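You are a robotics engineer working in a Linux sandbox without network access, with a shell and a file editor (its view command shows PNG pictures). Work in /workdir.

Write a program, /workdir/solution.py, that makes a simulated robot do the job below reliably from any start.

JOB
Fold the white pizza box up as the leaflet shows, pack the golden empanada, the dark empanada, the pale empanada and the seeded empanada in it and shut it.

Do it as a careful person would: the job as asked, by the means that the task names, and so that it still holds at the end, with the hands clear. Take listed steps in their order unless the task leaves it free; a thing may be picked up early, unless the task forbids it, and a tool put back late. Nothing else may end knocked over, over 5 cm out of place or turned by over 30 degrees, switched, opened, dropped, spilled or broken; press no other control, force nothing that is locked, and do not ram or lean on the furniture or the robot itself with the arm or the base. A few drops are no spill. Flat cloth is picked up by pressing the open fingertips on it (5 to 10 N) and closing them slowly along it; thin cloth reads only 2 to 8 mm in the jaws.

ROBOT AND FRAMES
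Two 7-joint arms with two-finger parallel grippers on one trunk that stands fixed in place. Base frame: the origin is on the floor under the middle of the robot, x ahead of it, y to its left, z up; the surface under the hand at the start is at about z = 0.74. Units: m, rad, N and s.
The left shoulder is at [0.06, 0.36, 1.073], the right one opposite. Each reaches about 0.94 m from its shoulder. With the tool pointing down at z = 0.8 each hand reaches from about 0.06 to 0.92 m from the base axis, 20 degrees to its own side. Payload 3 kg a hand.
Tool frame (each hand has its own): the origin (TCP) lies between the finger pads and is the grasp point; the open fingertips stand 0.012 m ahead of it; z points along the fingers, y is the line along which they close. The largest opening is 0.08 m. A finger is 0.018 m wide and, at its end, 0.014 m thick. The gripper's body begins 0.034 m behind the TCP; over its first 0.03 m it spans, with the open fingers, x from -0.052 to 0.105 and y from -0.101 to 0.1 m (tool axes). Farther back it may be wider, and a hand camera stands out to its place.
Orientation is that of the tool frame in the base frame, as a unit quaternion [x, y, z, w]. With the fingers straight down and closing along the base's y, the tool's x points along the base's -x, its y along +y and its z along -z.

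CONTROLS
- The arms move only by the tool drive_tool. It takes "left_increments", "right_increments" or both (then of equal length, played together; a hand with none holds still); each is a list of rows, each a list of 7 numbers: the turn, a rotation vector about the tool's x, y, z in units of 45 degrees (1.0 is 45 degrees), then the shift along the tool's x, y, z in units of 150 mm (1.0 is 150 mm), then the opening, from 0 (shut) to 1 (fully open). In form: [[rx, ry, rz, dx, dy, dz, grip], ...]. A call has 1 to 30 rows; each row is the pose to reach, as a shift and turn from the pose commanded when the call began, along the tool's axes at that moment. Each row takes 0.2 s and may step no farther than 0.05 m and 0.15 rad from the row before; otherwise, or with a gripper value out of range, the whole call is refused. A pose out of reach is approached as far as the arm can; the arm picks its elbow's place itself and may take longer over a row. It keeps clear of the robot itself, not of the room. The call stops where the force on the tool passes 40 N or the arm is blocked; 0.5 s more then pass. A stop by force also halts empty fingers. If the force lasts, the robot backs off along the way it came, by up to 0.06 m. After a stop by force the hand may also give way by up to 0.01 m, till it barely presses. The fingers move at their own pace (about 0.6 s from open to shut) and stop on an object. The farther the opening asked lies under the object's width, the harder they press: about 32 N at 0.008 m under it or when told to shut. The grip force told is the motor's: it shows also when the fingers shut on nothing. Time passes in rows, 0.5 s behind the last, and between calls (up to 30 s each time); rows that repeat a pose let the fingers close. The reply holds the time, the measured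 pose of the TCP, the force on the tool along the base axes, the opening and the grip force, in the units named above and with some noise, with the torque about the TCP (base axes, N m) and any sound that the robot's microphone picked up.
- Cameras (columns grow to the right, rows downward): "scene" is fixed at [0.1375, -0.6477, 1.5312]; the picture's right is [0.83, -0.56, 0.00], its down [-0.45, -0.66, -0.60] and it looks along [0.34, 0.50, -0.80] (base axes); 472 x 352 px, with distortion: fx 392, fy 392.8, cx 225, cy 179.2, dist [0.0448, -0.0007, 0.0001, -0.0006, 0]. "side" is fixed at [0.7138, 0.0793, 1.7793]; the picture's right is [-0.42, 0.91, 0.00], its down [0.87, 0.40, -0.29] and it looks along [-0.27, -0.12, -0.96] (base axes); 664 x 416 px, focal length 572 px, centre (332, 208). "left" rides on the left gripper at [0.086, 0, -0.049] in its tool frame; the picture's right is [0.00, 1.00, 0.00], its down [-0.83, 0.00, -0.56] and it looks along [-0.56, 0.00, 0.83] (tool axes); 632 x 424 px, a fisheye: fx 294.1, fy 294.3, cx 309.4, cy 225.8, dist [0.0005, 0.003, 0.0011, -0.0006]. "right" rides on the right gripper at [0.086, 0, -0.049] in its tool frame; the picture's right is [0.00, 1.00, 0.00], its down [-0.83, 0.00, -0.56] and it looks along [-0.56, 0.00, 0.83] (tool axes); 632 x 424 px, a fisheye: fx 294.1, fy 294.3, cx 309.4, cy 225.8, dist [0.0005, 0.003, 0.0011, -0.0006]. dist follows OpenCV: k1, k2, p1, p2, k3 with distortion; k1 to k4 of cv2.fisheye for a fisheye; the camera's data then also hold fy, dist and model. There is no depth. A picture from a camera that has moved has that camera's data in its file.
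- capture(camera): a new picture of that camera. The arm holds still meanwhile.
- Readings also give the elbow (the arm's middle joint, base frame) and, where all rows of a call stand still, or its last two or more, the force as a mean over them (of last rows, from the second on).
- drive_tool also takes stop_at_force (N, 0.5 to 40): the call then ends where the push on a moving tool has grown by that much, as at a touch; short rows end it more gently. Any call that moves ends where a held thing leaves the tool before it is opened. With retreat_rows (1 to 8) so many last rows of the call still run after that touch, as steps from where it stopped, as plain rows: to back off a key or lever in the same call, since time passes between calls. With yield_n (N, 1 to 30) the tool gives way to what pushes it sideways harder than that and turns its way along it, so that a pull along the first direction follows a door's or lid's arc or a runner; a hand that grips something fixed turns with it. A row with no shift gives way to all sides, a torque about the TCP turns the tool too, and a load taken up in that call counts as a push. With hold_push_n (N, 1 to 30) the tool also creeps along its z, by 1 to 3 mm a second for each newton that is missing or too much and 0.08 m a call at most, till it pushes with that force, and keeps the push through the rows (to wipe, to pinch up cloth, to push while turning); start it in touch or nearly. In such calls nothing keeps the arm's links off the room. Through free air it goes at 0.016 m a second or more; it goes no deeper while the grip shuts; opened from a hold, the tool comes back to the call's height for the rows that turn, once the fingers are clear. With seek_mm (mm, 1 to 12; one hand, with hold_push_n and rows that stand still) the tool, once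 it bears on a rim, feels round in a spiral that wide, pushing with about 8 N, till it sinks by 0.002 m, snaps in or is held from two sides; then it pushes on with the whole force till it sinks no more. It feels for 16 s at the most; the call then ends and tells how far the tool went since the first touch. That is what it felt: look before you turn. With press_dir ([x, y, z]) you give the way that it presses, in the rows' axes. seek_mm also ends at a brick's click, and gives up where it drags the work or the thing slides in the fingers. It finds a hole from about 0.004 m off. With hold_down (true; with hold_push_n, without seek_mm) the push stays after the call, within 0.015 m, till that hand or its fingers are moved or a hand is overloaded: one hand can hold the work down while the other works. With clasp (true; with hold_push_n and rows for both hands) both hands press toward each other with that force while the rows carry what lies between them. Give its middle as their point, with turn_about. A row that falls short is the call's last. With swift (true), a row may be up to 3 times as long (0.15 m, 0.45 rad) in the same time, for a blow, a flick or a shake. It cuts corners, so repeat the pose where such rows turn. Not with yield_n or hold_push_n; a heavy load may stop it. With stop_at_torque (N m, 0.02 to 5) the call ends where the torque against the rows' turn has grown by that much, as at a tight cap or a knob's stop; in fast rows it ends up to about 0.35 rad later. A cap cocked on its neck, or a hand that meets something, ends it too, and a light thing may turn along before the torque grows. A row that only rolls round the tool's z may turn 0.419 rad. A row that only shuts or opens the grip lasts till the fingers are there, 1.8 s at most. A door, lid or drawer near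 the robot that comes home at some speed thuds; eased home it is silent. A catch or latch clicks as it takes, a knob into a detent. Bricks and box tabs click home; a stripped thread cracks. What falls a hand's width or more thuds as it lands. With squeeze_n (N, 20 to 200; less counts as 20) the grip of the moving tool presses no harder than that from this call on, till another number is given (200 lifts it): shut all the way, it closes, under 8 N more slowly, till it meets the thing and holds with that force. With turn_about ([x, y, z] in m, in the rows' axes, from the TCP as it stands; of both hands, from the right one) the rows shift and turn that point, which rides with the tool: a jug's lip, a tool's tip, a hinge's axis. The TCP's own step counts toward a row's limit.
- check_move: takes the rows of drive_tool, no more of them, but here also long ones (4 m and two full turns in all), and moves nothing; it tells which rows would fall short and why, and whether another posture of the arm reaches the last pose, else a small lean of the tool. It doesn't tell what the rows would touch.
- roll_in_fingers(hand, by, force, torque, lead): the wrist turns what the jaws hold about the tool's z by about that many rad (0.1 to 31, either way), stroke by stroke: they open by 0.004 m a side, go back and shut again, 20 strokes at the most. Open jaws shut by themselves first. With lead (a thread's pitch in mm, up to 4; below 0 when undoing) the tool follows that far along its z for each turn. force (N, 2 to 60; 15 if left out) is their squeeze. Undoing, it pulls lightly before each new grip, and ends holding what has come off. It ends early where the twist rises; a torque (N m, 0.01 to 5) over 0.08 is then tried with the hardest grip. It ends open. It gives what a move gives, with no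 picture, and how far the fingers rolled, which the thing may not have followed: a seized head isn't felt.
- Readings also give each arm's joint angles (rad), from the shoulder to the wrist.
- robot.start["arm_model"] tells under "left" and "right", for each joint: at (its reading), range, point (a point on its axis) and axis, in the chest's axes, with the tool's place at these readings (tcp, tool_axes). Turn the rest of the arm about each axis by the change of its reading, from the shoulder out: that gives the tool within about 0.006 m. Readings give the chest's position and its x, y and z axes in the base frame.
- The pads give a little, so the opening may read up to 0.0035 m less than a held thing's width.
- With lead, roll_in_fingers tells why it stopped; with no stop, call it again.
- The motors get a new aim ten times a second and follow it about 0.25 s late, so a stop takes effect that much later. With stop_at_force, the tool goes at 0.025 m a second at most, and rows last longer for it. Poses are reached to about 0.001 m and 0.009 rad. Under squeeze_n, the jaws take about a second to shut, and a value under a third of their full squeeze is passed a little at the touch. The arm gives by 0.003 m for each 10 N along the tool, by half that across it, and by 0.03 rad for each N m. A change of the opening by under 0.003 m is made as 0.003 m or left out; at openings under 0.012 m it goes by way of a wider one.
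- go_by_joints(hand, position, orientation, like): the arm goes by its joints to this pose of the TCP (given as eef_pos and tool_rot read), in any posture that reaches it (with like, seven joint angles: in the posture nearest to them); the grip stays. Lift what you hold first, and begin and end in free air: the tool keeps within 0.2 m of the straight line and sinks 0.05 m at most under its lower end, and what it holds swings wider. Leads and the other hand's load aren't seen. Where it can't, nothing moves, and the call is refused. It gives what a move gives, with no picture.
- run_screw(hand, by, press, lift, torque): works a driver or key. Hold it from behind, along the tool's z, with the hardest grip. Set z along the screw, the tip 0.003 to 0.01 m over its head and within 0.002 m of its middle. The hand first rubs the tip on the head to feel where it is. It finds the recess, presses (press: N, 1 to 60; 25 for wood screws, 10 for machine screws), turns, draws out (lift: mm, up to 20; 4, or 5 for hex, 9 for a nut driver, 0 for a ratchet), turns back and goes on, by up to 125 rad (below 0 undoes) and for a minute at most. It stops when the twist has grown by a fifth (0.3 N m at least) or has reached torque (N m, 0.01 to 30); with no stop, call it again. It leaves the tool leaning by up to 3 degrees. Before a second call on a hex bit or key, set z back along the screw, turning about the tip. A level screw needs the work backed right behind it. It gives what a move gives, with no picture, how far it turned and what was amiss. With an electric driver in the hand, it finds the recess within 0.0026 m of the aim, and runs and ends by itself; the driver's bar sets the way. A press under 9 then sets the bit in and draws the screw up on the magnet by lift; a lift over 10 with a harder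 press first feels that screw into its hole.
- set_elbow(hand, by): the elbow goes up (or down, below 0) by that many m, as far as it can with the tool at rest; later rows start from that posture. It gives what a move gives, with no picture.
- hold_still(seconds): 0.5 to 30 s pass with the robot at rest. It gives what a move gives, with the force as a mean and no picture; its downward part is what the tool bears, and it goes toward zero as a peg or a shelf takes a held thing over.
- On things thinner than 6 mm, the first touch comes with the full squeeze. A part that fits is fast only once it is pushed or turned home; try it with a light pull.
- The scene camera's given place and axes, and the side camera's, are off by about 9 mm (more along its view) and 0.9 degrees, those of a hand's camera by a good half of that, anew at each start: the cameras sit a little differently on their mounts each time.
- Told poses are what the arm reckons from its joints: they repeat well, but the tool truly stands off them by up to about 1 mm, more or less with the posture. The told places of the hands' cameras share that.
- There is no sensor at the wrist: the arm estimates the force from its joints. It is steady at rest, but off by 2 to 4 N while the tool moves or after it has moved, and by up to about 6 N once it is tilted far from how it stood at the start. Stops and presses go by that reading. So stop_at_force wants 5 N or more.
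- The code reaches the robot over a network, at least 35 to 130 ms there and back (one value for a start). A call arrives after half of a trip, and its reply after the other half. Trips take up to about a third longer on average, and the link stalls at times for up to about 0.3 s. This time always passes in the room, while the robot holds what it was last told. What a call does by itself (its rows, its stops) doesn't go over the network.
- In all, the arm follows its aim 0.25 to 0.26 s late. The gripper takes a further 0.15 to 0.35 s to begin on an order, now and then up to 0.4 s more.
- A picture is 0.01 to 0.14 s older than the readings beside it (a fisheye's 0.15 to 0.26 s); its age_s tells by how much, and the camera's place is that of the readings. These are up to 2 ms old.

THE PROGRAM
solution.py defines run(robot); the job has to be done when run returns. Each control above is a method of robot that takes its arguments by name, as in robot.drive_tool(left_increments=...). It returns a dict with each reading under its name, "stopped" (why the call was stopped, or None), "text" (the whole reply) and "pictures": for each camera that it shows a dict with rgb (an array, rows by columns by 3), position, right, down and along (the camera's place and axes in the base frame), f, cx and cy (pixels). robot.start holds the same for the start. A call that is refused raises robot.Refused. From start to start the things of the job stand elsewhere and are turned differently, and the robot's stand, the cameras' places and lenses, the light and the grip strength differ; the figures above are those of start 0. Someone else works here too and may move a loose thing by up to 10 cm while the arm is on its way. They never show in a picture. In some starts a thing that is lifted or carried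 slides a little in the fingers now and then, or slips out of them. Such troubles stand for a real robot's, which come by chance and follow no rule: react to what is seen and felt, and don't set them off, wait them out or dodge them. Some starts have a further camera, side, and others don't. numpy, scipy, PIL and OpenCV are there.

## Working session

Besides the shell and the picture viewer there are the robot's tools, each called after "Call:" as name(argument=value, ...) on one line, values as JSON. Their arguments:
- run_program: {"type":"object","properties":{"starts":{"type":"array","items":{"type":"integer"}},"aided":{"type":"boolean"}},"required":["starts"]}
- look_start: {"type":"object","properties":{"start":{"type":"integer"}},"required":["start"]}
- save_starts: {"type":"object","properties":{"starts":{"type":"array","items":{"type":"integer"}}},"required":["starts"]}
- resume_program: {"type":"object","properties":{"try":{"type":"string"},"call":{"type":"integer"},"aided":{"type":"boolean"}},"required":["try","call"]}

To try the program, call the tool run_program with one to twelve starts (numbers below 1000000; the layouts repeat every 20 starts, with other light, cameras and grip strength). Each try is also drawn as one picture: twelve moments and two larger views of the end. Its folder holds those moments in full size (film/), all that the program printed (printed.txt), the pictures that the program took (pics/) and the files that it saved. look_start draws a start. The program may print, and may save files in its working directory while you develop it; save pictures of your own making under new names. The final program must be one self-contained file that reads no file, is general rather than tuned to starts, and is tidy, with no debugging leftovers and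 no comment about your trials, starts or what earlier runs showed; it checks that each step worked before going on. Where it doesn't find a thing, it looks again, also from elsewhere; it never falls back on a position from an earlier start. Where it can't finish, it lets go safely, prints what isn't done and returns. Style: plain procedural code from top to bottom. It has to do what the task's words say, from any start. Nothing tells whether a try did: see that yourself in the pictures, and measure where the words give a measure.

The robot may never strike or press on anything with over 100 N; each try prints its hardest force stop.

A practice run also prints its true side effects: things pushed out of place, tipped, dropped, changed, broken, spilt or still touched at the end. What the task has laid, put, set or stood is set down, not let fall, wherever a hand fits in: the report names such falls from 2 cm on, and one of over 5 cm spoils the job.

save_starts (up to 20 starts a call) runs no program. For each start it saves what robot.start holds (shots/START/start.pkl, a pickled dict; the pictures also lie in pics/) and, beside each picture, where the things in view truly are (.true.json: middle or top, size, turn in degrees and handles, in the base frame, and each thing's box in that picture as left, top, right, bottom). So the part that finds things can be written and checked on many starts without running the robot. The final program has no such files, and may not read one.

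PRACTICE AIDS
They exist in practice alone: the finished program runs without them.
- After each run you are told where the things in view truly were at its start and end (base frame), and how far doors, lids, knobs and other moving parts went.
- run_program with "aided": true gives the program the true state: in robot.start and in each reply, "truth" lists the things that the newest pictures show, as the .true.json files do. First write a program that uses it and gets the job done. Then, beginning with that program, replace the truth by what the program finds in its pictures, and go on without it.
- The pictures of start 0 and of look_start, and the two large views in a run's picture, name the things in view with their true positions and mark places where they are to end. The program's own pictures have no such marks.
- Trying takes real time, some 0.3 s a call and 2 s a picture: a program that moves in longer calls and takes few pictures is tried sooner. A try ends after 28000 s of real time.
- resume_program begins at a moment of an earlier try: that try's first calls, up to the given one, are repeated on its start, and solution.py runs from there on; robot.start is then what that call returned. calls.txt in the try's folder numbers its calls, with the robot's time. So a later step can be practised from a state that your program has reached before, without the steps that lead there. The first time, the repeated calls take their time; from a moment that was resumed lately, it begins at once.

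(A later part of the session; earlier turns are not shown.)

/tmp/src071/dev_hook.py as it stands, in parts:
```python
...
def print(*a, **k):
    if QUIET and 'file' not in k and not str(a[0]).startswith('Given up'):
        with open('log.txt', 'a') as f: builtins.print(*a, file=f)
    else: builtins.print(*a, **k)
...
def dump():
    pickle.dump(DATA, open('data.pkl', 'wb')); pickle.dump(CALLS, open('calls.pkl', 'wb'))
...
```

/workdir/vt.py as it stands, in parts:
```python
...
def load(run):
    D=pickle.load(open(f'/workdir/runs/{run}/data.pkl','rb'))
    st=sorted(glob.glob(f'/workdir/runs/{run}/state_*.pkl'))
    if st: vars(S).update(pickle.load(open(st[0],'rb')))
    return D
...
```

```bash
cd /workdir; cat > ce.py <<'E'
import pickle,sys,numpy as np
from scipy.spatial.transform import Rotation as R
np.set_printoptions(precision=4,suppress=True,linewidth=220)
C=pickle.load(open(f'/workdir/runs/{sys.argv[1]}/calls.pkl','rb')); name=sys.argv[2]
for a,b in zip(sys.argv[3::2],sys.argv[4::2]):
  for c in C:
    if int(a)<=c['n']<=int(b):
        r=c['r']; M=R.from_quat(r['left_tool_rot']).as_matrix(); p=np.array(r['left_eef_pos']); e=[v for k,v in c['T'].items() if name in k]
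        t=f"rel{np.round((np.array(e[0]['centre'])-p)@M*1000).astype(int)} y{(e[0]['yaw']-np.degrees(np.arctan2(M[1,0],M[0,0]))+90)%180-90:.0f} t{e[0]['tilt']}" if e else ''
        print(c['n'],f"{r['time']:.1f}",[s for s in c['stack'] if s not in('drive','move','g')][-1][:6],p,np.round(r['left_ft_force']).astype(int),f"w{r['left_width']*1000:.1f}/{r['left_grasp_force']:.1f}",t,(c['extra'] or [''])[0][:20])
  print()
E
python3 ce.py 072_start43 dark 499 507 526 537;python3 ce.py 072_start43 pale 552 560 579 586 622 630; python3 ce.py 072_start43 seeded 645 663; python3 ce.py 072_start44 dark 513 521 541 550;  python3 ce.py 072_start32 seeded 621 631
```

```text
499 973.1 lower [0.6509 0.3007 0.8012] [2 2 2] w65.9/0.1 rel[ 2  1 34] y2 t0 
500 976.8 lower [0.65   0.3013 0.7711] [2 0 0] w65.9/0.0 rel[1 1 4] y2 t0 
501 977.8 grip [0.65   0.3013 0.7711] [2 0 0] w60.1/0.1 rel[1 1 4] y2 t0 
502 978.9 grip [0.65   0.3013 0.7711] [2 1 0] w55.0/0.0 rel[1 1 4] y2 t0 
503 980.2 grip [0.65   0.3013 0.7711] [2 1 0] w51.1/0.0 rel[1 1 4] y2 t0 
504 981.6 grip [0.65   0.3013 0.7711] [2 0 0] w48.0/3.5 rel[1 0 4] y2 t0 
505 982.8 wait [0.65   0.3013 0.7711] [2 1 0] w48.0/3.0 rel[1 0 4] y2 t0 
506 984.0 rise [0.6498 0.3009 0.8272] [ 2 -1  2] w47.2/0.0 rel[10 -5 60] y2 t0 stopped in row 2 (le
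507 984.9 rise [0.65   0.3009 0.827 ] [ 2 -1  2] w47.2/0.0 rel[10 -5 60] y2 t0 

526 1012.9 lower [0.6395 0.3012 0.8012] [1 1 2] w65.9/0.0 rel[ 1  1 34] y2 t0 
527 1016.5 lower [0.64   0.3011 0.7713] [1 0 1] w65.9/0.1 rel[2 1 4] y2 t0 
528 1017.8 grip [0.64   0.3011 0.7713] [1 0 1] w60.1/0.1 rel[2 1 4] y2 t0 
529 1019.0 grip [0.64   0.3011 0.7713] [1 0 1] w55.0/0.0 rel[2 1 4] y2 t0 
530 1020.4 grip [0.64   0.3011 0.7713] [1 0 1] w51.1/0.0 rel[2 1 4] y2 t0 
531 1021.7 grip [0.6401 0.3011 0.7713] [1 0 2] w48.0/3.2 rel[1 0 4] y2 t0 
532 1023.0 wait [0.6401 0.3011 0.7713] [1 0 2] w48.0/3.1 rel[1 0 4] y2 t0 
533 1024.0 rise [0.6395 0.3013 0.8268] [2 0 0] w48.0/3.6 rel[2 0 4] y2 t0 
534 1026.7 reach [0.4467 0.0732 0.8271] [2 0 1] w48.0/3.0 rel[2 0 4] y2 t0 
535 1029.3 reach [ 0.4606 -0.1224  0.8268] [ 4  0 -2] w48.0/3.1 rel[2 0 4] y2 t0 
536 1032.6 put [ 0.4598 -0.1234  0.7621] [0 1 0] w48.0/3.6 rel[2 0 4] y2 t0 
537 1033.8 grip [ 0.4599 -0.1234  0.7619] [1 1 1] w55.8/0.1 rel[2 0 6] y2 t0 

552 1055.0 lower [0.7947 0.292  0.8011] [2 1 0] w65.9/0.1 rel[ 3  0 34] y4 t0 
553 1058.7 lower [0.7947 0.2926 0.7712] [2 2 3] w65.9/0.1 rel[2 0 4] y4 t0 
554 1059.9 grip [0.7946 0.2925 0.7711] [2 2 3] w60.1/0.0 rel[2 0 4] y4 t0 
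555 1061.0 grip [0.7946 0.2925 0.7711] [2 2 3] w55.0/0.0 rel[2 0 4] y4 t0 
556 1062.3 grip [0.7946 0.2925 0.7711] [2 2 3] w51.1/0.0 rel[2 0 4] y4 t0 
557 1063.7 grip [0.7947 0.2925 0.7712] [2 2 3] w48.0/4.1 rel[2 0 4] y4 t0 
558 1064.9 wait [0.7947 0.2925 0.7712] [2 2 3] w48.0/3.4 rel[2 0 4] y4 t0 
559 1066.1 rise [0.794  0.2922 0.8266] [2 0 2] w46.8/0.0 rel[ 7 -3 60] y7 t0 stopped in row 2 (le
560 1066.9 rise [0.7942 0.2921 0.8267] [3 0 1] w46.8/0.1 rel[ 7 -3 60] y7 t0 

579 1095.1 lower [0.7853 0.2936 0.8003] [2 1 2] w60.1/0.0 rel[-1  1 33] y-5 t0 
580 1098.8 lower [0.7849 0.2941 0.7712] [2 0 0] w60.1/0.1 rel[-2  1  4] y-5 t0 
581 1100.0 grip [0.7849 0.2942 0.7713] [2 0 0] w55.0/0.0 rel[-2  1  4] y-5 t0 
582 1101.4 grip [0.7849 0.2942 0.7713] [2 0 0] w51.1/0.0 rel[-2  1  4] y-5 t0 
583 1102.7 grip [0.7849 0.2941 0.7713] [2 0 0] w48.0/4.3 rel[-2  1  4] y-5 t0 
584 1104.0 wait [0.7849 0.2941 0.7713] [2 0 0] w48.0/3.6 rel[-2  1  4] y-5 t0 
585 1105.1 rise [0.7847 0.2934 0.8267] [1 0 1] w46.8/0.1 rel[-5 -1 60] y-8 t0 stopped in row 2 (le
586 1106.0 rise [0.7847 0.2934 0.8267] [2 0 0] w46.8/0.1 rel[-5 -1 60] y-8 t0 

622 1166.4 grip [0.8036 0.2875 0.771 ] [2 0 2] w59.7/0.1 rel[0 1 4] y-2 t0 
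623 1167.8 grip [0.8036 0.2875 0.771 ] [2 0 2] w55.8/0.0 rel[0 1 4] y-2 t0 
624 1169.0 grip [0.8036 0.2875 0.771 ] [2 0 2] w50.7/0.0 rel[0 1 4] y-2 t0 
625 1170.4 grip [0.8037 0.2875 0.7711] [2 0 2] w48.0/4.2 rel[0 1 4] y-2 t0 
626 1171.6 wait [0.8037 0.2875 0.7711] [2 0 2] w48.0/3.9 rel[0 1 4] y-2 t0 
627 1172.8 rise [0.8032 0.2884 0.8275] [2 1 0] w48.0/3.9 rel[0 0 5] y-2 t0 
628 1178.0 reach [0.5352 0.0798 0.8274] [ 2 -1  0] w48.0/3.5 rel[1 1 4] y-2 t0 
629 1179.8 reach [ 0.5442 -0.0488  0.8275] [2 3 0] w48.0/4.6 rel[1 0 5] y-2 t0 
630 1183.1 put [ 0.5447 -0.0489  0.7615] [2 1 0] w48.0/4.1 rel[1 0 5] y-2 t0 

646 1209.4 lower [0.7427 0.2326 0.8016] [2 1 1] w65.9/0.1 rel[-2 -1 35] y-7 t0 
647 1213.0 lower [0.7419 0.2321 0.771 ] [ 2 -2  0] w65.9/0.0 rel[-2  0  4] y-7 t0 
648 1214.1 grip [0.7421 0.2323 0.7713] [ 1 -3  1] w59.7/0.0 rel[-2  0  4] y-7 t0 
649 1215.4 grip [0.7421 0.2323 0.7713] [ 1 -3  1] w55.8/0.1 rel[-2  0  4] y-7 t0 
650 1216.5 grip [0.7421 0.2323 0.7713] [ 1 -3  1] w50.7/0.0 rel[-2  1  4] y-6 t0 
651 1217.9 grip [0.7422 0.2322 0.7715] [ 2 -3  1] w42.1/19.1 rel[-2  1  4] y-6 t0 stopped in row 1 (le
652 1218.8 grip [0.7422 0.2322 0.7715] [ 1 -3  1] w46.4/0.1 rel[-2  1  4] y-6 t0 
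653 1220.0 wait [0.7422 0.2322 0.7715] [ 1 -3  1] w46.4/0.2 rel[-2  1  4] y-6 t0 
654 1221.2 wait [0.7422 0.2322 0.7715] [ 1 -3  1] w46.4/0.5 rel[-2  1  4] y-6 t0 
655 1222.6 grip [0.7422 0.2322 0.7715] [ 1 -3  1] w49.5/0.1 rel[-2  1  4] y-6 t0 
656 1223.9 grip [0.742  0.2324 0.7703] [ 2 -1  1] w45.6/1.3 rel[-2  1  3] y-6 t0 
657 1225.2 wait [0.7421 0.2324 0.7703] [ 2 -1  1] w46.0/0.9 rel[-2  1  3] y-6 t0 
658 1226.4 wait [0.7421 0.2324 0.7703] [ 2 -1  1] w46.0/1.4 rel[-2  1  3] y-6 t0 
659 1227.5 rise [0.7412 0.2324 0.8263] [ 2  1 -1] w46.0/0.9 rel[-2  1  3] y-6 t0 
660 1230.9 reach [0.4455 0.073  0.8264] [2 2 1] w45.6/2.0 rel[-1  0  3] y-6 t0 
661 1232.8 reach [ 0.4546 -0.0555  0.8265] [3 0 0] w45.6/0.7 rel[-1  0  4] y-6 t0 
662 1236.0 put [ 0.4553 -0.056   0.7611] [1 1 0] w45.6/0.5 rel[-2  0  3] y-6 t0 
663 1237.3 grip [ 0.4553 -0.0559  0.7611] [1 1 0] w55.8/0.1 rel[-2  0  5] y-6 t0 

513 999.0 lower [0.4632 0.3461 0.8015] [-1  0  0] w66.0/0.1 rel[-1  0 34] y-0 t0 
514 1002.6 lower [0.4629 0.3462 0.7717] [-1 -1  0] w66.0/0.1 rel[-1  0  5] y-0 t0 
515 1003.8 grip [0.463  0.3462 0.7717] [-1 -1  0] w60.0/0.2 rel[-1  0  5] y-0 t0 
516 1005.1 grip [0.463  0.3462 0.7717] [-1 -1  0] w55.9/0.0 rel[-1  0  5] y-0 t0 
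517 1006.3 grip [0.463  0.3462 0.7717] [-1 -1  0] w51.0/0.1 rel[-1  0  5] y-0 t0 
518 1007.6 grip [0.463  0.3462 0.7718] [-1 -1  0] w47.9/2.1 rel[-1  0  5] y-0 t0 
519 1008.9 wait [0.463  0.3462 0.7718] [-1 -1  0] w47.9/2.1 rel[-1  0  5] y-0 t0 
520 1010.1 rise [0.4631 0.3466 0.8268] [-1  0  1] w46.9/0.0 rel[-2  0 60] y-0 t0 stopped in row 2 (le
521 1011.0 rise [0.4631 0.3466 0.827 ] [-1  1  0] w46.9/0.0 rel[-2  0 60] y-0 t0 

541 1044.2 lower [0.4631 0.3463 0.7709] [ 0 -1 -1] w66.0/0.0 rel[-1  0  4] y-0 t0 
542 1045.5 grip [0.4632 0.3463 0.7709] [ 0 -1 -1] w60.0/0.0 rel[-1  0  4] y-0 t0 
543 1046.8 grip [0.4632 0.3463 0.7709] [ 0 -1 -1] w55.9/0.1 rel[-1  0  4] y-0 t0 
544 1047.8 grip [0.4632 0.3463 0.7709] [ 0 -1 -1] w51.0/0.0 rel[-1  0  4] y-0 t0 
545 1049.1 grip [0.4632 0.3463 0.7709] [ 0 -1 -1] w47.9/2.5 rel[-1  0  4] y0 t0 
546 1050.3 wait [0.4632 0.3463 0.7709] [ 0 -1 -1] w47.9/2.1 rel[-1  0  4] y-0 t0 
547 1051.3 rise [0.4631 0.3463 0.8264] [0 0 0] w47.9/2.5 rel[-1  0  3] y0 t0 
548 1054.5 reach [0.4493 0.0732 0.826 ] [0 0 0] w46.9/0.0 rel[  1 -10  73] y3 t0 stopped in row 14 (l
549 1055.3 reach [0.4494 0.073  0.8272] [ 0  1 -1] w46.9/0.0 rel[  1 -11  74] y3 t0 
550 1056.5 wait [0.4494 0.073  0.8272] [ 0  1 -1] w46.9/0.1 rel[  1 -11  74] y3 t0 

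621 1147.0 lower [0.5019 0.0463 0.8004] [ 0 -1  0] w66.1/0.1 rel[-2 -1 33] y-9 t0 
622 1150.6 lower [0.5022 0.0461 0.771 ] [ 1 -1  1] w66.1/0.0 rel[-1 -1  4] y-9 t0 
623 1151.6 grip [0.5022 0.0461 0.771 ] [ 1 -1  1] w60.0/0.0 rel[-1 -1  4] y-9 t0 
624 1152.8 grip [0.5022 0.0461 0.771 ] [ 1 -1  1] w55.9/0.0 rel[-1 -1  4] y-9 t0 
625 1153.8 grip [0.5022 0.0461 0.771 ] [ 1 -1  1] w50.9/0.0 rel[0 1 4] y-8 t0 
626 1155.0 grip [0.5022 0.0461 0.771 ] [ 1 -1  1] w48.3/4.4 rel[0 1 4] y-8 t0 
627 1156.2 wait [0.5022 0.0461 0.771 ] [ 1 -1  1] w48.3/4.2 rel[-1  0  4] y-8 t0 
628 1157.2 rise [0.5013 0.0464 0.8264] [ 1 -3 -1] w48.3/4.9 rel[0 1 3] y-8 t0 
629 1159.0 reach [0.4273 0.0143 0.8271] [ 0 -2  0] w47.1/0.2 rel[-28 -15  74] y-23 t0 stopped in row 6 (le
630 1160.6 reach [0.3986 0.0024 0.8268] [ 1 -2 -1] w47.1/0.1 rel[-54 -10  74] y-33 t0 
631 1161.8 wait [0.3987 0.0024 0.8268] [ 1 -2 -1] w47.1/0.1 rel[-54 -10  74] y-33 t0 
```

```bash
cd /workdir; cat > /tmp/g.py <<'E'
import pickle,glob,numpy as np
from scipy.spatial.transform import Rotation as R
rows=[]
for f in sorted(glob.glob('runs/0[67]*/calls.pkl')):
    C=pickle.load(open(f,'rb'))
    for a,c,d in zip(C,C[1:],C[2:]):
        if 'grip' in c['stack'] and 'left_increments' in c['kw']:
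            ask=c['kw']['left_increments'][-1][6]*80; w0=a['r']['left_width']*1000; w=c['r']['left_width']*1000
            if 40<ask<49.5 and w0>ask:
                rows.append((f[5:-10],c['n'],w0,a['r']['left_grasp_force'],ask,w,c['r']['left_grasp_force'],c['r']['time']-a['r']['time'],d['r']['left_width']*1000,d['r']['left_grasp_force']))
pickle.dump(rows,open('/tmp/rows.pkl','wb'))
print(len(rows))
A=np.array([r[2:] for r in rows]); broke=(A[:,4]>10)|(A[:,3]<A[:,2]-1.2)
print(broke.sum())
# table: step size vs break
step=A[:,0]-A[:,2]
for lo in np.arange(2.5,8,.25):
    m=(step>=lo)&(step<lo+.25)
    if m.sum(): print(f'step {lo:.2f} n{m.sum()} broke{broke[m].sum()}', 'over-ask of unbroken',np.round(np.percentile((A[:,3]-A[:,2])[m&~broke],[0,50,90,100]),2) if (m&~broke).any() else '', 'ask',np.round(np.percentile(A[m,2],[0,50,100]),1))
for r in rows:
    if r[0][:3] in('071','072') and r[5]-r[4]>.9 or r[0][:3]=='072' and r[6]>10: print(r[0],r[1],np.round(r[2:],2))
E
python3 /tmp/g.py
```

```text
113
4
step 2.50 n1 broke0 over-ask of unbroken [0.62 0.62 0.62 0.62] ask [47.7 47.7 47.7]
step 3.25 n1 broke0 over-ask of unbroken [0.4 0.4 0.4 0.4] ask [47.3 47.3 47.3]
step 3.50 n95 broke2 over-ask of unbroken [-0.5   0.62  0.92  1.12] ask [42.5 47.3 47.8]
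step 3.75 n4 broke0 over-ask of unbroken [-0.4   0.15  0.4   0.4 ] ask [44.1 46.5 47.3]
step 4.00 n4 broke1 over-ask of unbroken [-0.5  -0.2   0.04  0.1 ] ask [43.3 45.7 47.3]
step 4.25 n4 broke1 over-ask of unbroken [0.3  0.3  0.46 0.5 ] ask [44.1 46.1 47.3]
step 4.50 n3 broke0 over-ask of unbroken [0.42 0.72 1.18 1.3 ] ask [44.8 46.5 47.1]
step 5.00 n1 broke0 over-ask of unbroken [1.7 1.7 1.7 1.7] ask [45.8 45.8 45.8]
071_start20 477 [50.7   0.   46.98 48.    4.7   1.2  48.    5.3 ]
071_start20 555 [50.7   0.1  46.98 48.    4.5   1.3  48.    4.  ]
071_start26 522 [50.5   0.1  46.78 47.7   3.4   1.3  47.7   3.2 ]
071_start26 548 [50.8   0.   47.08 48.    3.5   1.3  48.    4.1 ]
071_start26 574 [50.8   0.   47.08 48.    4.2   1.3  48.    3.6 ]
071_start29 495 [51.    0.1  47.28 48.3   3.    1.2  48.3   3.2 ]
071_start31 589 [51.1   0.   47.38 48.5   3.5   1.3  48.5   3.8 ]
072_start32 548 [50.5   0.4  46.78 47.9   4.9   1.3  47.9   5.  ]
072_start32 626 [50.9   0.   47.18 48.3   4.4   1.2  48.3   4.2 ]
072_start42 534 [50.9   0.   47.18 43.   17.1   1.2  47.2   0.1 ]
072_start43 478 [50.7   0.   46.98 48.    5.    1.4  48.    5.4 ]
072_start43 625 [50.7   0.   46.98 48.    4.2   1.4  48.    3.9 ]
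072_start43 651 [50.7   0.   46.98 42.1  19.1   1.4  46.4   0.1 ]
072_start44 598 [51.    0.   47.28 48.3   2.5   1.3  48.3   2.5 ]
072_start48 571 [51.1   0.   47.38 48.3   4.1   1.3  48.3   4.4 ]
```

```bash
cd /workdir; ls runs/05[78]* runs/06[789]* | head -80 | tr '\n' ' '; echo; for r in 057* 058*; do :; done; for f in runs/058*/printed.txt runs/057*/printed.txt; do echo $f; head -30 $f | cut -c1-200; done
```

```text
runs/057_start1: calls.txt film.png printed.txt solution.py  runs/058_start1: calls.txt film.png printed.txt solution.py  runs/067_start11: calls.pkl calls.txt data.pkl film.png log.txt printed.txt solution.py  runs/067_start13: calls.pkl calls.txt data.pkl film.png log.txt printed.txt solution.py  runs/067_start14: calls.pkl calls.txt data.pkl film.png log.txt printed.txt solution.py  runs/067_start15: calls.pkl calls.txt data.pkl film.png log.txt printed.txt solution.py  runs/067_start5: calls.pkl calls.txt data.pkl film.png log.txt printed.txt solution.py  runs/067_start7: calls.pkl calls.txt data.pkl film.png log.txt printed.txt solution.py  runs/068_start13: calls.pkl calls.txt data.pkl film.png log.txt printed.txt solution.py  runs/068_start14: calls.pkl calls.txt data.pkl film.png 
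runs/058_start1/printed.txt
   !1 stopped in row 1 (left hand): the held thing left the tool ['<module>', 'run', 'grip']
Traceback (most recent call last):
  File "solution.py", line 1205, in run
    grip('left', opening); print(opening, S.reply['left_width'], S.reply['left_grasp_force'])
    ~~~~^^^^^^^^^^^^^^^^^
  File "solution.py", line 155, in grip
    move(hand, (None, None, opening))
    ~~~~^^^^^^^^^^^^^^^^^^^^^^^^^^^^^
  File "solution.py", line 138, in move
    raise Trouble(f'the {hand} hand was stopped: {stopped}')
<run_path>.Trouble: the left hand was stopped: stopped in row 1 (left hand): the held thing left the tool; the commanded pose is now the measured one
runs/057_start1/printed.txt
{'name': 'golden empanada', 'centre': [0.431, 0.119, 0.767], 'size': [0.088, 0.05, 0.026], 'yaw': 117.0, 'tilt': 0, 'foot_top_z': [0.754, 0.78]} [0.431 0.117 0.771] 116.24441773407023
0.052 [(52.2, 0.0)]
0.049 [(49.2, 0.2), (49.2, 0.3), (49.2, 0.6)]
0.046 [(46.6, 6.2), (46.6, 6.5), (46.6, 5.8)]
0.056 [(55.9, 0.1)]
0.0455 [(47.0, 5.0), (47.0, 4.5), (47.0, 5.1)]
0.056 [(55.9, 0.0)]
0.0445 [(46.2, 8.2), (46.2, 8.2), (46.2, 8.5)]
0.056 [(56.2, 0.0)]
0.0435 [(45.9, 10.4), (45.9, 9.8), (45.9, 10.0)]
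0.056 [(55.9, 0.1)]
0.047 [(47.7, 3.4), (47.7, 3.4), (47.7, 3.5)]
```

```bash
cd /workdir; for f in runs/067_start13 runs/068_start13 runs/069_start13; do echo $f; cat $f/log.txt $f/printed.txt 2>/dev/null | head -22 | cut -c1-230; done
```

```text
runs/067_start13
60.0: 60.1 0.1 -> 60.1 0.0
55.5: 56.1 0.0 -> 56.1 0.1
51.3: 51.0 0.0 -> 51.0 0.2
47.3: 48.1 1.7 -> 48.1 2.4
lifted 0.0481 1.5 [0.429, 0.179, 0.823]
56.0: 56.1 0.1 -> 56.1 0.1
60.0: 60.1 0.0 -> 60.1 0.1
55.5: 56.1 0.1 -> 56.1 0.1
51.3: 51.0 0.0 -> 51.0 0.1
47.3: 47.9 1.7 -> 47.9 2.0
49.8: 50.8 0.0 -> 50.8 0.1
45.8: 47.5 3.2 -> 47.5 2.8
lifted 0.0475 3.2 [0.505, 0.301, 0.823]
56.0: 56.5 0.0 -> 56.5 0.2
runs/068_start13
== golden 0.004
49.4 from 52.9: 49.1 0.3 t1.4 -> 49.1 0.1 
49.2 from 53.3: 49.6 0.8 t1.4 -> 49.6 1.1 
49.0 from 53.6: 49.6 0.4 t5.6 -> 49.6 0.1 
48.8 from 52.5: 48.9 1.2 t1.4 -> 48.9 0.7 
48.6 from 52.9: 47.7 3.0 t1.0 -> 47.7 2.9 
48.4 from 52.5: 47.9 6.3 t1.0 -> 46.8 4.2 
48.2 from 51.9: 48.5 1.3 t1.2 -> 48.5 1.0 
48.0 from 51.4: 48.3 1.4 t1.3 -> 48.3 1.4 
   !35 stopped in row 1 (left hand): the held thing left the tool ['<module>', 'run', 'run', 'do_job']
47.8 from 52.3: 43.7 11.7 t1.2 -> 47.7 0.0 STOP
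== dark 0.0031
49.4 from 52.7: 49.8 0.1 t1.4 -> 49.8 0.0 
49.2 from 52.7: 48.9 0.8 t1.3 -> 48.9 0.3 
49.0 from 52.1: 49.1 0.1 t1.3 -> 49.3 0.3 
48.8 from 52.3: 47.7 2.3 t1.3 -> 47.7 3.2 
48.6 from 51.7: 48.9 0.8 t1.3 -> 48.9 0.9 
48.4 from 52.1: 48.5 0.9 t1.3 -> 48.5 1.0 
48.2 from 51.4: 47.5 2.9 t1.3 -> 47.5 2.7 
48.0 from 51.4: 46.8 2.1 t1.3 -> 47.7 0.1 
47.8 from 50.6: 47.7 0.0 t1.3 -> 47.7 0.0 
47.6 from 50.6: 47.7 0.1 t1.3 -> 47.7 0.0 
runs/069_start13
== golden
47.2 from 51.0: 47.9 2.1 t1.4 -> 48.1 1.8 
47.2 from 51.0: 47.9 2.1 t1.3 -> 47.9 2.4 
48.1 from 51.9: 48.5 0.7 t1.3 -> 48.5 1.6 
47.6 from 51.4: 48.3 1.2 t1.3 -> 48.3 1.3 
48.5 from 52.3: 48.7 0.7 t1.3 -> 48.7 1.0 
46.9 from 50.6: 47.9 2.6 t1.3 -> 47.9 2.9 
47.0 from 50.8: 47.9 2.6 t1.2 -> 47.9 2.3 
47.0 from 50.8: 47.9 2.6 t1.3 -> 47.9 2.1 
47.0 from 50.8: 47.9 2.5 t1.3 -> 47.9 2.0 
47.0 from 50.8: 47.9 2.4 t1.3 -> 47.9 2.6 
47.0 from 50.8: 47.9 2.2 t1.3 -> 47.9 1.9 
48.1 from 51.9: 48.5 1.4 t1.3 -> 48.5 1.4 
47.6 from 51.4: 48.3 1.5 t1.3 -> 48.3 1.7 
== dark
48.5 from 52.3: 48.7 0.5 t1.3 -> 48.7 0.9 
48.0 from 51.7: 48.3 1.8 t1.3 -> 48.3 1.8 
47.5 from 51.2: 48.3 1.7 t1.3 -> 48.3 1.6 
47.5 from 51.2: 48.1 2.3 t1.3 -> 48.1 2.3 
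47.2 from 51.0: 48.1 2.0 t1.3 -> 48.1 2.0 
47.2 from 51.0: 48.1 2.1 t1.3 -> 48.1 1.8 
48.4 from 52.1: 48.5 0.9 t1.3 -> 48.5 1.5 
```

```bash
cd /workdir; cat > /tmp/h.py <<'E'
import pickle,glob,numpy as np,re
rows=[]
for f in sorted(glob.glob('runs/0[67]*/calls.pkl')):
    C=pickle.load(open(f,'rb')); W=sorted({round(c['r']['left_width']*1000,1) for c in C if .04<c['r']['left_width']<.058})
    n=0
    for a,c,d in zip(C,C[1:],C[2:]):
        if 'left_increments' in c['kw'] and len(c['kw']['left_increments'])==1 and np.abs(c['kw']['left_increments'][0][:6]).max()<1e-6:
            ask=c['kw']['left_increments'][-1][6]*80; w0=a['r']['left_width']*1000; w=c['r']['left_width']*1000
            if 40<ask<62 and w0>ask+1:
                rows.append((f[5:-10],c['n'],w0,a['r']['left_grasp_force'],ask,w,c['r']['left_grasp_force'],c['r']['time']-a['r']['time'],d['r']['left_width']*1000,d['r']['left_grasp_force'])); n+=1
    print(f[5:-10],n,W[-14:])
pickle.dump(rows,open('/tmp/rows.pkl','wb'))
E
python3 /tmp/h.py | cut -c1-130; cat runs/068_start{14,15,5}/log.txt | grep from | cut -c1-50 | head -75 | paste - - -
```

```text
067_start11 8 [47.8, 51.0, 55.8, 55.9, 56.0]
067_start13 9 [47.5, 47.9, 48.1, 50.8, 51.0, 56.1, 56.5]
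067_start14 8 [47.7, 50.7, 51.1, 55.9]
067_start15 14 [44.4, 45.3, 46.2, 46.4, 47.3, 47.7, 48.4, 49.5, 50.6, 51.0, 51.3, 55.2, 55.9, 56.1]
067_start5 14 [46.1, 46.8, 47.0, 47.8, 48.0, 49.0, 50.0, 50.8, 51.0, 51.5, 55.4, 55.8, 56.0, 56.5]
067_start7 9 [47.8, 48.1, 51.0, 51.2, 51.7, 55.8, 55.9]
068_start13 61 [52.9, 53.1, 53.3, 53.6, 54.0, 54.2, 54.4, 54.6, 54.8, 55.4, 55.6, 56.1, 56.5, 57.8]
068_start14 90 [51.4, 51.8, 52.2, 52.5, 52.9, 53.3, 53.6, 54.4, 54.8, 55.1, 55.5, 55.9, 56.2, 57.7]
068_start15 105 [53.0, 53.2, 53.5, 53.7, 54.1, 54.3, 54.8, 55.0, 55.2, 55.7, 55.9, 56.1, 57.6, 57.9]
068_start5 76 [53.0, 53.2, 53.3, 53.4, 53.8, 54.4, 54.5, 54.8, 55.4, 55.7, 56.0, 56.2, 56.4, 57.7]
069_start13 112 [51.7, 51.9, 52.1, 52.3, 55.0, 55.2, 55.4, 55.6, 55.9, 56.1, 56.3, 56.5, 56.7, 56.9]
069_start14 112 [48.5, 50.3, 50.7, 51.1, 51.4, 51.8, 52.2, 55.1, 55.5, 55.9, 56.2, 56.6, 57.0, 57.7]
069_start15 112 [51.7, 51.9, 52.1, 55.2, 55.4, 55.7, 55.9, 56.1, 56.3, 56.5, 56.8, 57.0, 57.4, 57.9]
069_start5 112 [55.1, 55.2, 55.4, 55.6, 55.7, 55.8, 55.9, 56.0, 56.2, 56.4, 56.5, 56.6, 56.8, 57.8]
070_start4 0 []
071_start20 16 [45.0, 45.3, 45.6, 47.7, 48.0, 50.7, 51.0, 55.5, 55.8, 56.1]
071_start21 0 []
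071_start26 16 [44.6, 45.0, 45.3, 45.6, 47.7, 48.0, 50.5, 50.8, 51.2, 55.5, 55.8, 56.1]
071_start29 16 [44.4, 44.5, 44.7, 45.1, 45.4, 45.6, 48.1, 48.3, 51.0, 55.9, 56.1, 56.3]
071_start31 17 [44.4, 44.8, 45.1, 45.5, 48.1, 48.5, 51.1, 55.9, 56.2]
071_start32 0 []
071_start33 16 [45.1, 45.4, 45.6, 45.9, 47.8, 50.8, 51.0, 55.9]
071_start34 16 [45.0, 45.2, 45.5, 45.8, 46.0, 47.6, 47.8, 48.1, 50.7, 51.0, 55.1, 55.6, 55.9]
071_start35 16 [44.6, 44.9, 45.2, 45.5, 47.9, 48.5, 50.8, 51.2, 51.5, 55.1, 55.4, 55.8, 56.1, 56.4]
071_start36 22 [45.3, 45.4, 45.8, 45.9, 47.5, 47.7, 47.8, 50.6, 50.9, 55.5, 55.7, 55.8, 57.4, 57.6]
071_start37 10 [44.5, 44.7, 44.9, 45.3, 45.4, 45.7, 57.6, 57.8]
071_start38 16 [44.6, 45.0, 45.4, 47.5, 50.8, 51.1, 51.8, 55.1, 55.4, 55.8, 56.5]
072_start21 16 [40.2, 45.2, 45.6, 46.0, 48.0, 51.1, 55.0, 55.8, 56.2]
072_start32 16 [44.1, 44.5, 44.8, 45.2, 47.1, 47.9, 48.3, 50.5, 50.9, 55.5, 55.9]
072_start34 15 [45.2, 45.5, 45.8, 47.6, 47.8, 48.1, 50.7, 51.0, 51.5, 55.1, 55.4, 55.6, 55.9, 56.2]
072_start36 16 [45.1, 45.3, 45.4, 45.8, 47.5, 47.7, 47.8, 50.7, 50.9, 51.0, 55.7, 55.8, 56.0, 56.5]
072_start37 0 [44.7, 44.9, 45.0, 45.1, 45.4, 45.6]
072_start42 18 [45.5, 45.7, 46.4, 47.2, 47.5, 48.4, 49.5, 50.2, 50.9, 51.5, 55.4, 56.0, 56.3, 56.5]
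072_start43 28 [45.2, 45.6, 46.0, 46.4, 46.8, 47.2, 48.0, 49.5, 50.7, 51.1, 55.0, 55.8, 56.2, 57.7]
072_start44 20 [44.9, 45.1, 45.2, 45.7, 46.1, 46.2, 46.9, 47.9, 48.1, 48.3, 51.0, 55.9, 56.1, 56.3]
072_start45 15 [44.8, 44.9, 45.1, 45.4, 45.5, 45.6, 47.7, 47.9, 50.8, 51.0, 55.0, 55.7, 55.9]
072_start47 16 [45.6, 47.5, 47.7, 48.2, 50.7, 50.8, 51.0, 51.5, 55.0, 55.4, 55.6, 55.9, 56.1, 56.6]
072_start48 16 [44.4, 44.8, 45.1, 45.5, 45.8, 47.9, 48.3, 48.6, 50.4, 51.1, 55.6, 56.0, 56.3]
072_start59 16 [44.6, 45.0, 45.4, 47.9, 48.2, 50.8, 51.1, 55.1, 55.8, 56.2]
49.4 from 52.9: 49.2 0.2 t1.2 -> 49.2 1.0 	49.2 from 53.3: 49.2 0.5 t1.3 -> 49.2 0.1 	49.0 from 53.3: 49.6 0.4 t0.9 -> 49.6 0.1 
48.8 from 52.5: 48.8 0.7 t1.3 -> 48.8 1.2 	48.6 from 52.5: 48.8 0.0 t1.7 -> 48.8 0.1 	48.4 from 52.9: 48.8 0.2 t1.1 -> 48.8 0.0 
48.2 from 51.8: 47.7 0.0 t1.2 -> 47.7 0.0 	48.0 from 51.8: 47.7 0.0 t1.3 -> 47.7 0.1 	47.8 from 51.8: 47.7 0.1 t1.2 -> 47.7 0.1 
47.6 from 51.8: 47.7 0.1 t1.0 -> 47.7 0.1 	47.4 from 51.8: 47.7 0.1 t1.0 -> 47.7 0.1 	47.2 from 50.7: 46.6 0.1 t1.2 -> 46.6 0.0 
47.0 from 50.7: 46.6 0.1 t1.3 -> 46.6 0.0 	46.8 from 50.7: 46.6 0.1 t1.1 -> 46.6 0.0 	46.6 from 50.7: 46.6 0.1 t1.1 -> 46.6 0.1 
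46.4 from 50.7: 46.6 0.1 t1.0 -> 46.6 0.1 	46.2 from 50.0: 45.9 0.6 t1.2 -> 45.9 1.0 	46.0 from 50.0: 46.2 0.8 t5.6 -> 46.2 0.6 
45.8 from 50.3: 46.2 0.1 t1.9 -> 46.2 0.1 	45.6 from 49.2: 45.1 0.0 t1.2 -> 45.1 0.1 	45.4 from 49.2: 45.1 0.1 t1.2 -> 45.1 0.0 
45.2 from 49.2: 45.1 0.2 t1.0 -> 45.1 0.2 	45.0 from 49.2: 45.1 0.0 t1.1 -> 45.1 0.0 	44.8 from 49.2: 45.1 0.0 t1.1 -> 45.1 0.1 
44.6 from 48.1: 44.4 0.7 t1.3 -> 44.4 0.3 	49.4 from 52.2: 49.6 0.7 t1.2 -> 49.6 1.3 	49.2 from 52.5: 49.6 0.3 t1.3 -> 49.6 0.2 
49.0 from 52.5: 49.6 0.1 t1.2 -> 49.6 0.1 	48.8 from 52.5: 48.8 0.8 t1.3 -> 48.8 1.4 	48.6 from 51.8: 43.3 18.5 t1.3 -> 48.8 0.1 
49.4 from 55.9: 49.2 0.7 t1.1 -> 49.2 0.6 	49.2 from 55.1: 49.2 1.3 t1.2 -> 49.2 0.6 	49.0 from 55.1: 49.6 0.3 t5.5 -> 49.6 0.7 
48.8 from 54.4: 48.8 1.2 t1.0 -> 48.8 1.5 	48.6 from 54.8: 48.8 0.0 t1.9 -> 48.8 0.1 	48.4 from 54.8: 48.8 0.0 t1.1 -> 48.8 0.0 
48.2 from 54.8: 48.8 0.1 t1.0 -> 48.8 0.1 	48.0 from 53.6: 47.7 0.0 t1.1 -> 47.7 0.1 	47.8 from 53.6: 47.7 0.1 t1.2 -> 47.7 0.1 
47.6 from 53.6: 47.7 0.1 t1.0 -> 47.7 0.1 	47.4 from 53.6: 47.7 0.0 t1.1 -> 47.7 0.1 	47.2 from 53.6: 47.7 0.1 t1.0 -> 47.7 0.1 
47.0 from 52.5: 46.6 1.1 t1.0 -> 46.6 0.5 	46.8 from 52.9: 46.6 0.1 t1.1 -> 46.6 0.3 	46.6 from 52.9: 46.6 0.1 t5.6 -> 46.6 0.0 
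46.4 from 52.9: 46.6 0.0 t1.0 -> 46.6 0.2 	46.2 from 51.8: 46.2 1.8 t0.9 -> 46.2 1.2 	46.0 from 52.2: 46.2 0.0 t1.6 -> 46.2 0.0 
45.8 from 51.4: 45.5 0.0 t1.2 -> 45.5 0.0 	45.6 from 51.4: 45.5 0.0 t0.9 -> 45.5 0.1 	45.4 from 51.4: 45.5 0.0 t1.2 -> 45.5 0.1 
45.2 from 51.4: 45.5 0.2 t1.0 -> 45.5 0.0 	45.0 from 51.4: 45.5 0.1 t1.1 -> 45.5 0.1 	44.8 from 50.3: 44.8 1.3 t1.2 -> 44.8 0.7 
49.4 from 52.5: 49.6 0.0 t1.3 -> 49.6 0.3  lifted 	49.2 from 53.6: 49.6 0.1 t1.4 -> 49.6 0.0  lifted 	49.0 from 52.5: 48.8 1.2 t1.3 -> 48.8 1.0  lifted 
48.8 from 52.9: 49.2 0.7 t5.6 -> 49.2 1.6  lifted 	48.6 from 52.9: 47.4 4.7 t1.2 -> 47.4 4.5  lifted 	48.4 from 52.5: 48.5 0.1 t1.7 -> 48.5 0.1  lifted 
48.2 from 52.5: 48.5 0.0 t1.1 -> 48.5 0.1  lifted 	48.0 from 51.4: 47.4 0.1 t1.3 -> 47.4 0.0  lifted 	47.8 from 51.4: 47.4 0.2 t1.3 -> 47.4 0.1  lifted 
47.6 from 51.4: 47.4 0.1 t1.3 -> 47.4 0.1  lifted 	47.4 from 51.4: 47.4 0.0 t1.2 -> 47.4 0.0  lifted 	47.2 from 51.4: 47.4 0.1 t0.9 -> 47.4 0.2  lifted 
47.0 from 51.4: 47.4 0.0 t1.0 -> 47.4 0.1  lifted 	46.8 from 50.3: 46.6 0.4 t1.2 -> 46.6 0.1 	46.6 from 50.7: 46.6 0.3 t1.3 -> 46.6 0.4 
46.4 from 50.7: 46.6 0.1 t1.1 -> 46.6 0.1 	46.2 from 50.7: 46.6 0.1 t1.0 -> 46.6 0.1 	46.0 from 49.6: 45.9 1.7 t1.2 -> 45.9 1.1 
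45.8 from 50.0: 46.2 0.0 t1.8 -> 46.2 0.1 	45.6 from 49.2: 45.1 0.0 t1.3 -> 45.1 0.2 	45.4 from 49.2: 45.1 0.0 t1.2 -> 45.1 0.1 
```

```bash
cd /workdir; tail -22 runs/057_start1/solution.py; tail -12 runs/058_start1/solution.py; cat runs/057_start1/calls.txt | tail -32 | cut -c1-100 | head -12; python3 - <<'E'
import pickle,numpy as np
rows=pickle.load(open('/tmp/rows.pkl','rb'))
seen=set(); out=[]
for r in rows:
    run,n,w0,f0,ask,w,f,t,w2,f2=r
    if ask<50 and (max(f,f2)>1.4):
        out.append((run,n,w0,ask,w0-ask,w,w-ask,f,t,w2,f2))
A=np.array([o[2:] for o in out]); sq=(A[:,4]<-0.55)
print(len(A),sq.sum())
for o,s in zip(out,sq):
    if s: print(o[0],o[1],np.round(o[2:],2))
fr=A[:,2]%1
for lo in np.arange(0,1,.1):
    m=(fr>=lo-1e-6)&(fr<lo+.1-1e-6)
    print(f'frac {lo:.1f} n {m.sum()} sq {sq[m].sum()}', np.round(np.percentile(A[m&~sq,4],[0,50,90,100]),2) if (m&~sq).any() else '')
print(np.unique(np.round(A[~sq,4],1),return_counts=True))
for o in out:
    if o[0] in('072_start42','072_start43') or o[6]>1.15: print(o[0],o[1],np.round(o[2:],2))
E
```

```text
    T = dict(view.T)
    for cam in ('scene', 'left'):
        if len(trueangles(T)) < 14 or 'box' not in T: T = {**named(S.robot.capture(camera=cam)['truth']), **T}
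    view.rec['T'] = T
    return T
def measure(view):
    T = full_truth(view); b = truebox(T); d = in_box(b); S.box = b; S.angles.update(trueangles(T))
    print('   look', b, 'off', np.round(d[:2] * 1000, 1), round(wrap(d[2]), 1), fmt(S.angles), 'miss', [SHORT[k] for k in SHORT if k not in trueangles(T)] or '')
def check_box(hand):
    view = snap(hand)
    if 'box' not in view.T: print('   check: no box in truth'); return
    d = in_box(truebox(view.T))
    if np.abs(d[:2]).max() > 0.003 or abs(wrap(d[2])) > 1.5: raise Trouble(f'the box has moved {d}')
def run(robot):
    S.robot = Counted(robot); S.reply = robot.start; S.offset = 513; S.clicks = 0
    S.aim = {h: (*tool(h), 0.066) for h in HANDS}
    T = named(robot.capture(camera='left')['truth']); e = T['golden empanada']; print(e, tool('left')[0], heading(tool('left')[1][:, 0]))
    for opening in (0.052, 0.049, 0.046, 0.056, 0.0455, 0.056, 0.0445, 0.056, 0.0435, 0.056, 0.047):
        grip('left', opening); a = S.reply; out = [(round(a['left_width'] * 1000, 1), a['left_grasp_force'])]
        for k in range(2 if opening < 0.05 else 0):
            wait(0.6); out.append((round(S.reply['left_width'] * 1000, 1), S.reply['left_grasp_force']))
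        print(opening, out)
def check_box(hand):
    view = snap(hand)
    if 'box' not in view.T: print('   check: no box in truth'); return
    d = in_box(truebox(view.T))
    if np.abs(d[:2]).max() > 0.003 or abs(wrap(d[2])) > 1.5: raise Trouble(f'the box has moved {d}')
def run(robot):
    S.robot = Counted(robot); S.reply = robot.start; S.offset = 513; S.clicks = 0
    S.aim = {h: (*tool(h), 0.066) for h in HANDS}
    for opening in np.arange(0.0455, 0.043, -0.001):
        grip('left', opening); print(opening, S.reply['left_width'], S.reply['left_grasp_force'])
        wait(0.6); print(opening, S.reply['left_width'], S.reply['left_grasp_force'], S.reply['left_ft_force'])
        grip('left', 0.056); print('open', S.reply['left_width'], S.reply['left_grasp_force'])
506 946.3 s drive_tool
507 947.3 s hold_still
508 947.4 s capture
509 949.3 s drive_tool
510 950.4 s hold_still
511 950.4 s capture
512 951.3 s drive_tool
513 953.1 s drive_tool
514 953.1 s capture
515 954.3 s drive_tool
516 955.5 s drive_tool
517 956.7 s hold_still
343 33
067_start15 18 [50.6 46.5  4.1 40.9 -5.6 14.   1.3 46.4  0. ]
067_start5 18 [50.8 46.5  4.3 39.8 -6.7 13.3  1.4 46.   0. ]
068_start13 23 [52.9 48.6  4.3 47.7 -0.9  3.   1.  47.7  2.9]
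068_start13 35 [52.3 47.8  4.5 43.7 -4.1 11.7  1.2 47.7  0. ]
068_start13 54 [52.3 48.8  3.5 47.7 -1.1  2.3  1.3 47.7  3.2]
068_start13 63 [51.4 48.2  3.2 47.5 -0.7  2.9  1.3 47.5  2.7]
068_start13 66 [51.4 48.   3.4 46.8 -1.2  2.1  1.3 47.7  0.1]
068_start13 99 [48.9 45.8  3.1 41.8 -4.  12.5  1.3 45.6  0. ]
068_start13 121 [54.2 48.6  5.6 47.7 -0.9  2.7  1.2 47.7  2.3]
068_start13 124 [54.6 48.4  6.2 47.3 -1.1  4.7  1.  47.   4. ]
068_start13 142 [53.3 47.2  6.1 46.2 -1.   2.9  1.2 46.2  2.5]
068_start13 151 [52.9 46.6  6.3 44.1 -2.5 16.   1.  46.6  0.4]
068_start13 179 [53.1 48.8  4.3 47.7 -1.1  2.2  1.4 47.7  2.8]
068_start13 191 [52.5 48.4  4.1 42.4 -6.   7.1  1.  48.7  0.9]
068_start14 105 [51.8 48.6  3.2 43.3 -5.3 18.5  1.3 48.8  0.1]
068_start14 218 [52.9 48.6  4.3 47.4 -1.2  4.7  1.2 47.4  4.5]
068_start15 74 [49.5 45.2  4.3 44.  -1.2  3.7  1.1 44.   3.8]
068_start15 102 [51.5 48.2  3.3 47.3 -0.9  3.1  1.3 48.6  0.1]
068_start15 172 [55.2 48.8  6.4 47.3 -1.5  3.6  1.4 47.3  3.4]
068_start15 178 [54.8 48.4  6.4 47.3 -1.1  3.1  1.3 47.3  3.6]
068_start15 187 [54.1 47.8  6.3 47.1 -0.7  5.   0.9 47.1  4. ]
068_start5 26 [52.9 48.4  4.5 47.2 -1.2  3.4  1.  47.2  4.1]
068_start5 35 [52.  47.8  4.2 47.  -0.8  4.2  1.  47.   4.6]
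068_start5 38 [52.1 47.6  4.5 47.  -0.6  4.4  1.4 47.   4.6]
068_start5 47 [51.5 47.   4.5 40.2 -6.8 13.1  1.3 47.2  0.1]
068_start5 69 [51.7 48.6  3.1 42.  -6.6 12.1  1.3 48.4  0.1]
068_start5 148 [51.4 44.8  6.6 43.7 -1.1  4.3  1.1 43.7  4.5]
068_start5 182 [53.  48.6  4.4 47.2 -1.4  3.4  1.3 47.2  3.7]
068_start5 194 [52.6 48.2  4.4 47.  -1.2  3.8  1.4 47.   4.7]
069_start14 28 [52.2  48.45  3.75 47.4  -1.05  4.4   1.3  47.4   4.8 ]
069_start14 162 [52.2  48.45  3.75 47.4  -1.05  5.3   1.3  47.4   5.  ]
072_start42 534 [50.9  47.18  3.72 43.   -4.18 17.1   1.2  47.2   0.1 ]
072_start43 651 [50.7  46.98  3.72 42.1  -4.88 19.1   1.4  46.4   0.1 ]
frac 0.0 n 2 sq 0 [0.3  1.   1.56 1.7 ]
frac 0.1 n 8 sq 5 [-0.5  0.4  0.4  0.4]
frac 0.2 n 5 sq 4 [-0.5 -0.5 -0.5 -0.5]
frac 0.3 n 8 sq 8 
frac 0.4 n 7 sq 5 [0.4  0.45 0.49 0.5 ]
frac 0.5 n 8 sq 5 [-0.2 -0.  -0.  -0. ]
frac 0.6 n 9 sq 2 [-0.1  0.   0.3  0.3]
frac 0.7 n 291 sq 4 [0.05 0.45 0.85 1.3 ]
frac 0.8 n 2 sq 0 [0.3  0.35 0.39 0.4 ]
frac 0.9 n 1 sq 0 [0.2 0.2 0.2 0.2]
(array([-0.5, -0.2, -0.1,  0. ,  0.1,  0.2,  0.3,  0.4,  0.5,  0.6,  0.7,
        0.8,  0.9,  1. ,  1.1,  1.3,  1.7]), array([ 2,  1,  2,  9, 10, 33, 15, 50, 63, 42, 22, 32, 16,  7,  4,  1,  1]))
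067_start13 35 [50.8 45.8  5.  47.5  1.7  3.2  1.  47.5  2.8]
067_start7 18 [51.2 46.5  4.7 47.8  1.3  3.   1.  47.8  2.8]
072_start42 482 [51.5  47.78  3.72 48.4   0.62  2.6   1.3  48.4   2.6 ]
072_start42 508 [50.9  47.18  3.72 47.5   0.32  4.4   1.2  47.5   4.7 ]
072_start42 534 [50.9  47.18  3.72 43.   -4.18 17.1   1.2  47.2   0.1 ]
072_start42 543 [49.5  44.78  4.72 45.5   0.72  3.    1.2  45.5   3.3 ]
072_start42 569 [50.9  47.18  3.72 47.5   0.32  4.3   1.3  47.5   4.7 ]
072_start43 478 [50.7  46.98  3.72 48.    1.02  5.    1.4  48.    5.4 ]
072_start43 504 [51.1  47.38  3.72 48.    0.62  3.5   1.4  48.    3.  ]
072_start43 531 [51.1  47.38  3.72 48.    0.62  3.2   1.3  48.    3.1 ]
072_start43 557 [51.1  47.38  3.72 48.    0.62  4.1   1.4  48.    3.4 ]
072_start43 583 [51.1  47.38  3.72 48.    0.62  4.3   1.3  48.    3.6 ]
072_start43 625 [50.7  46.98  3.72 48.    1.02  4.2   1.4  48.    3.9 ]
072_start43 651 [50.7  46.98  3.72 42.1  -4.88 19.1   1.4  46.4   0.1 ]
```

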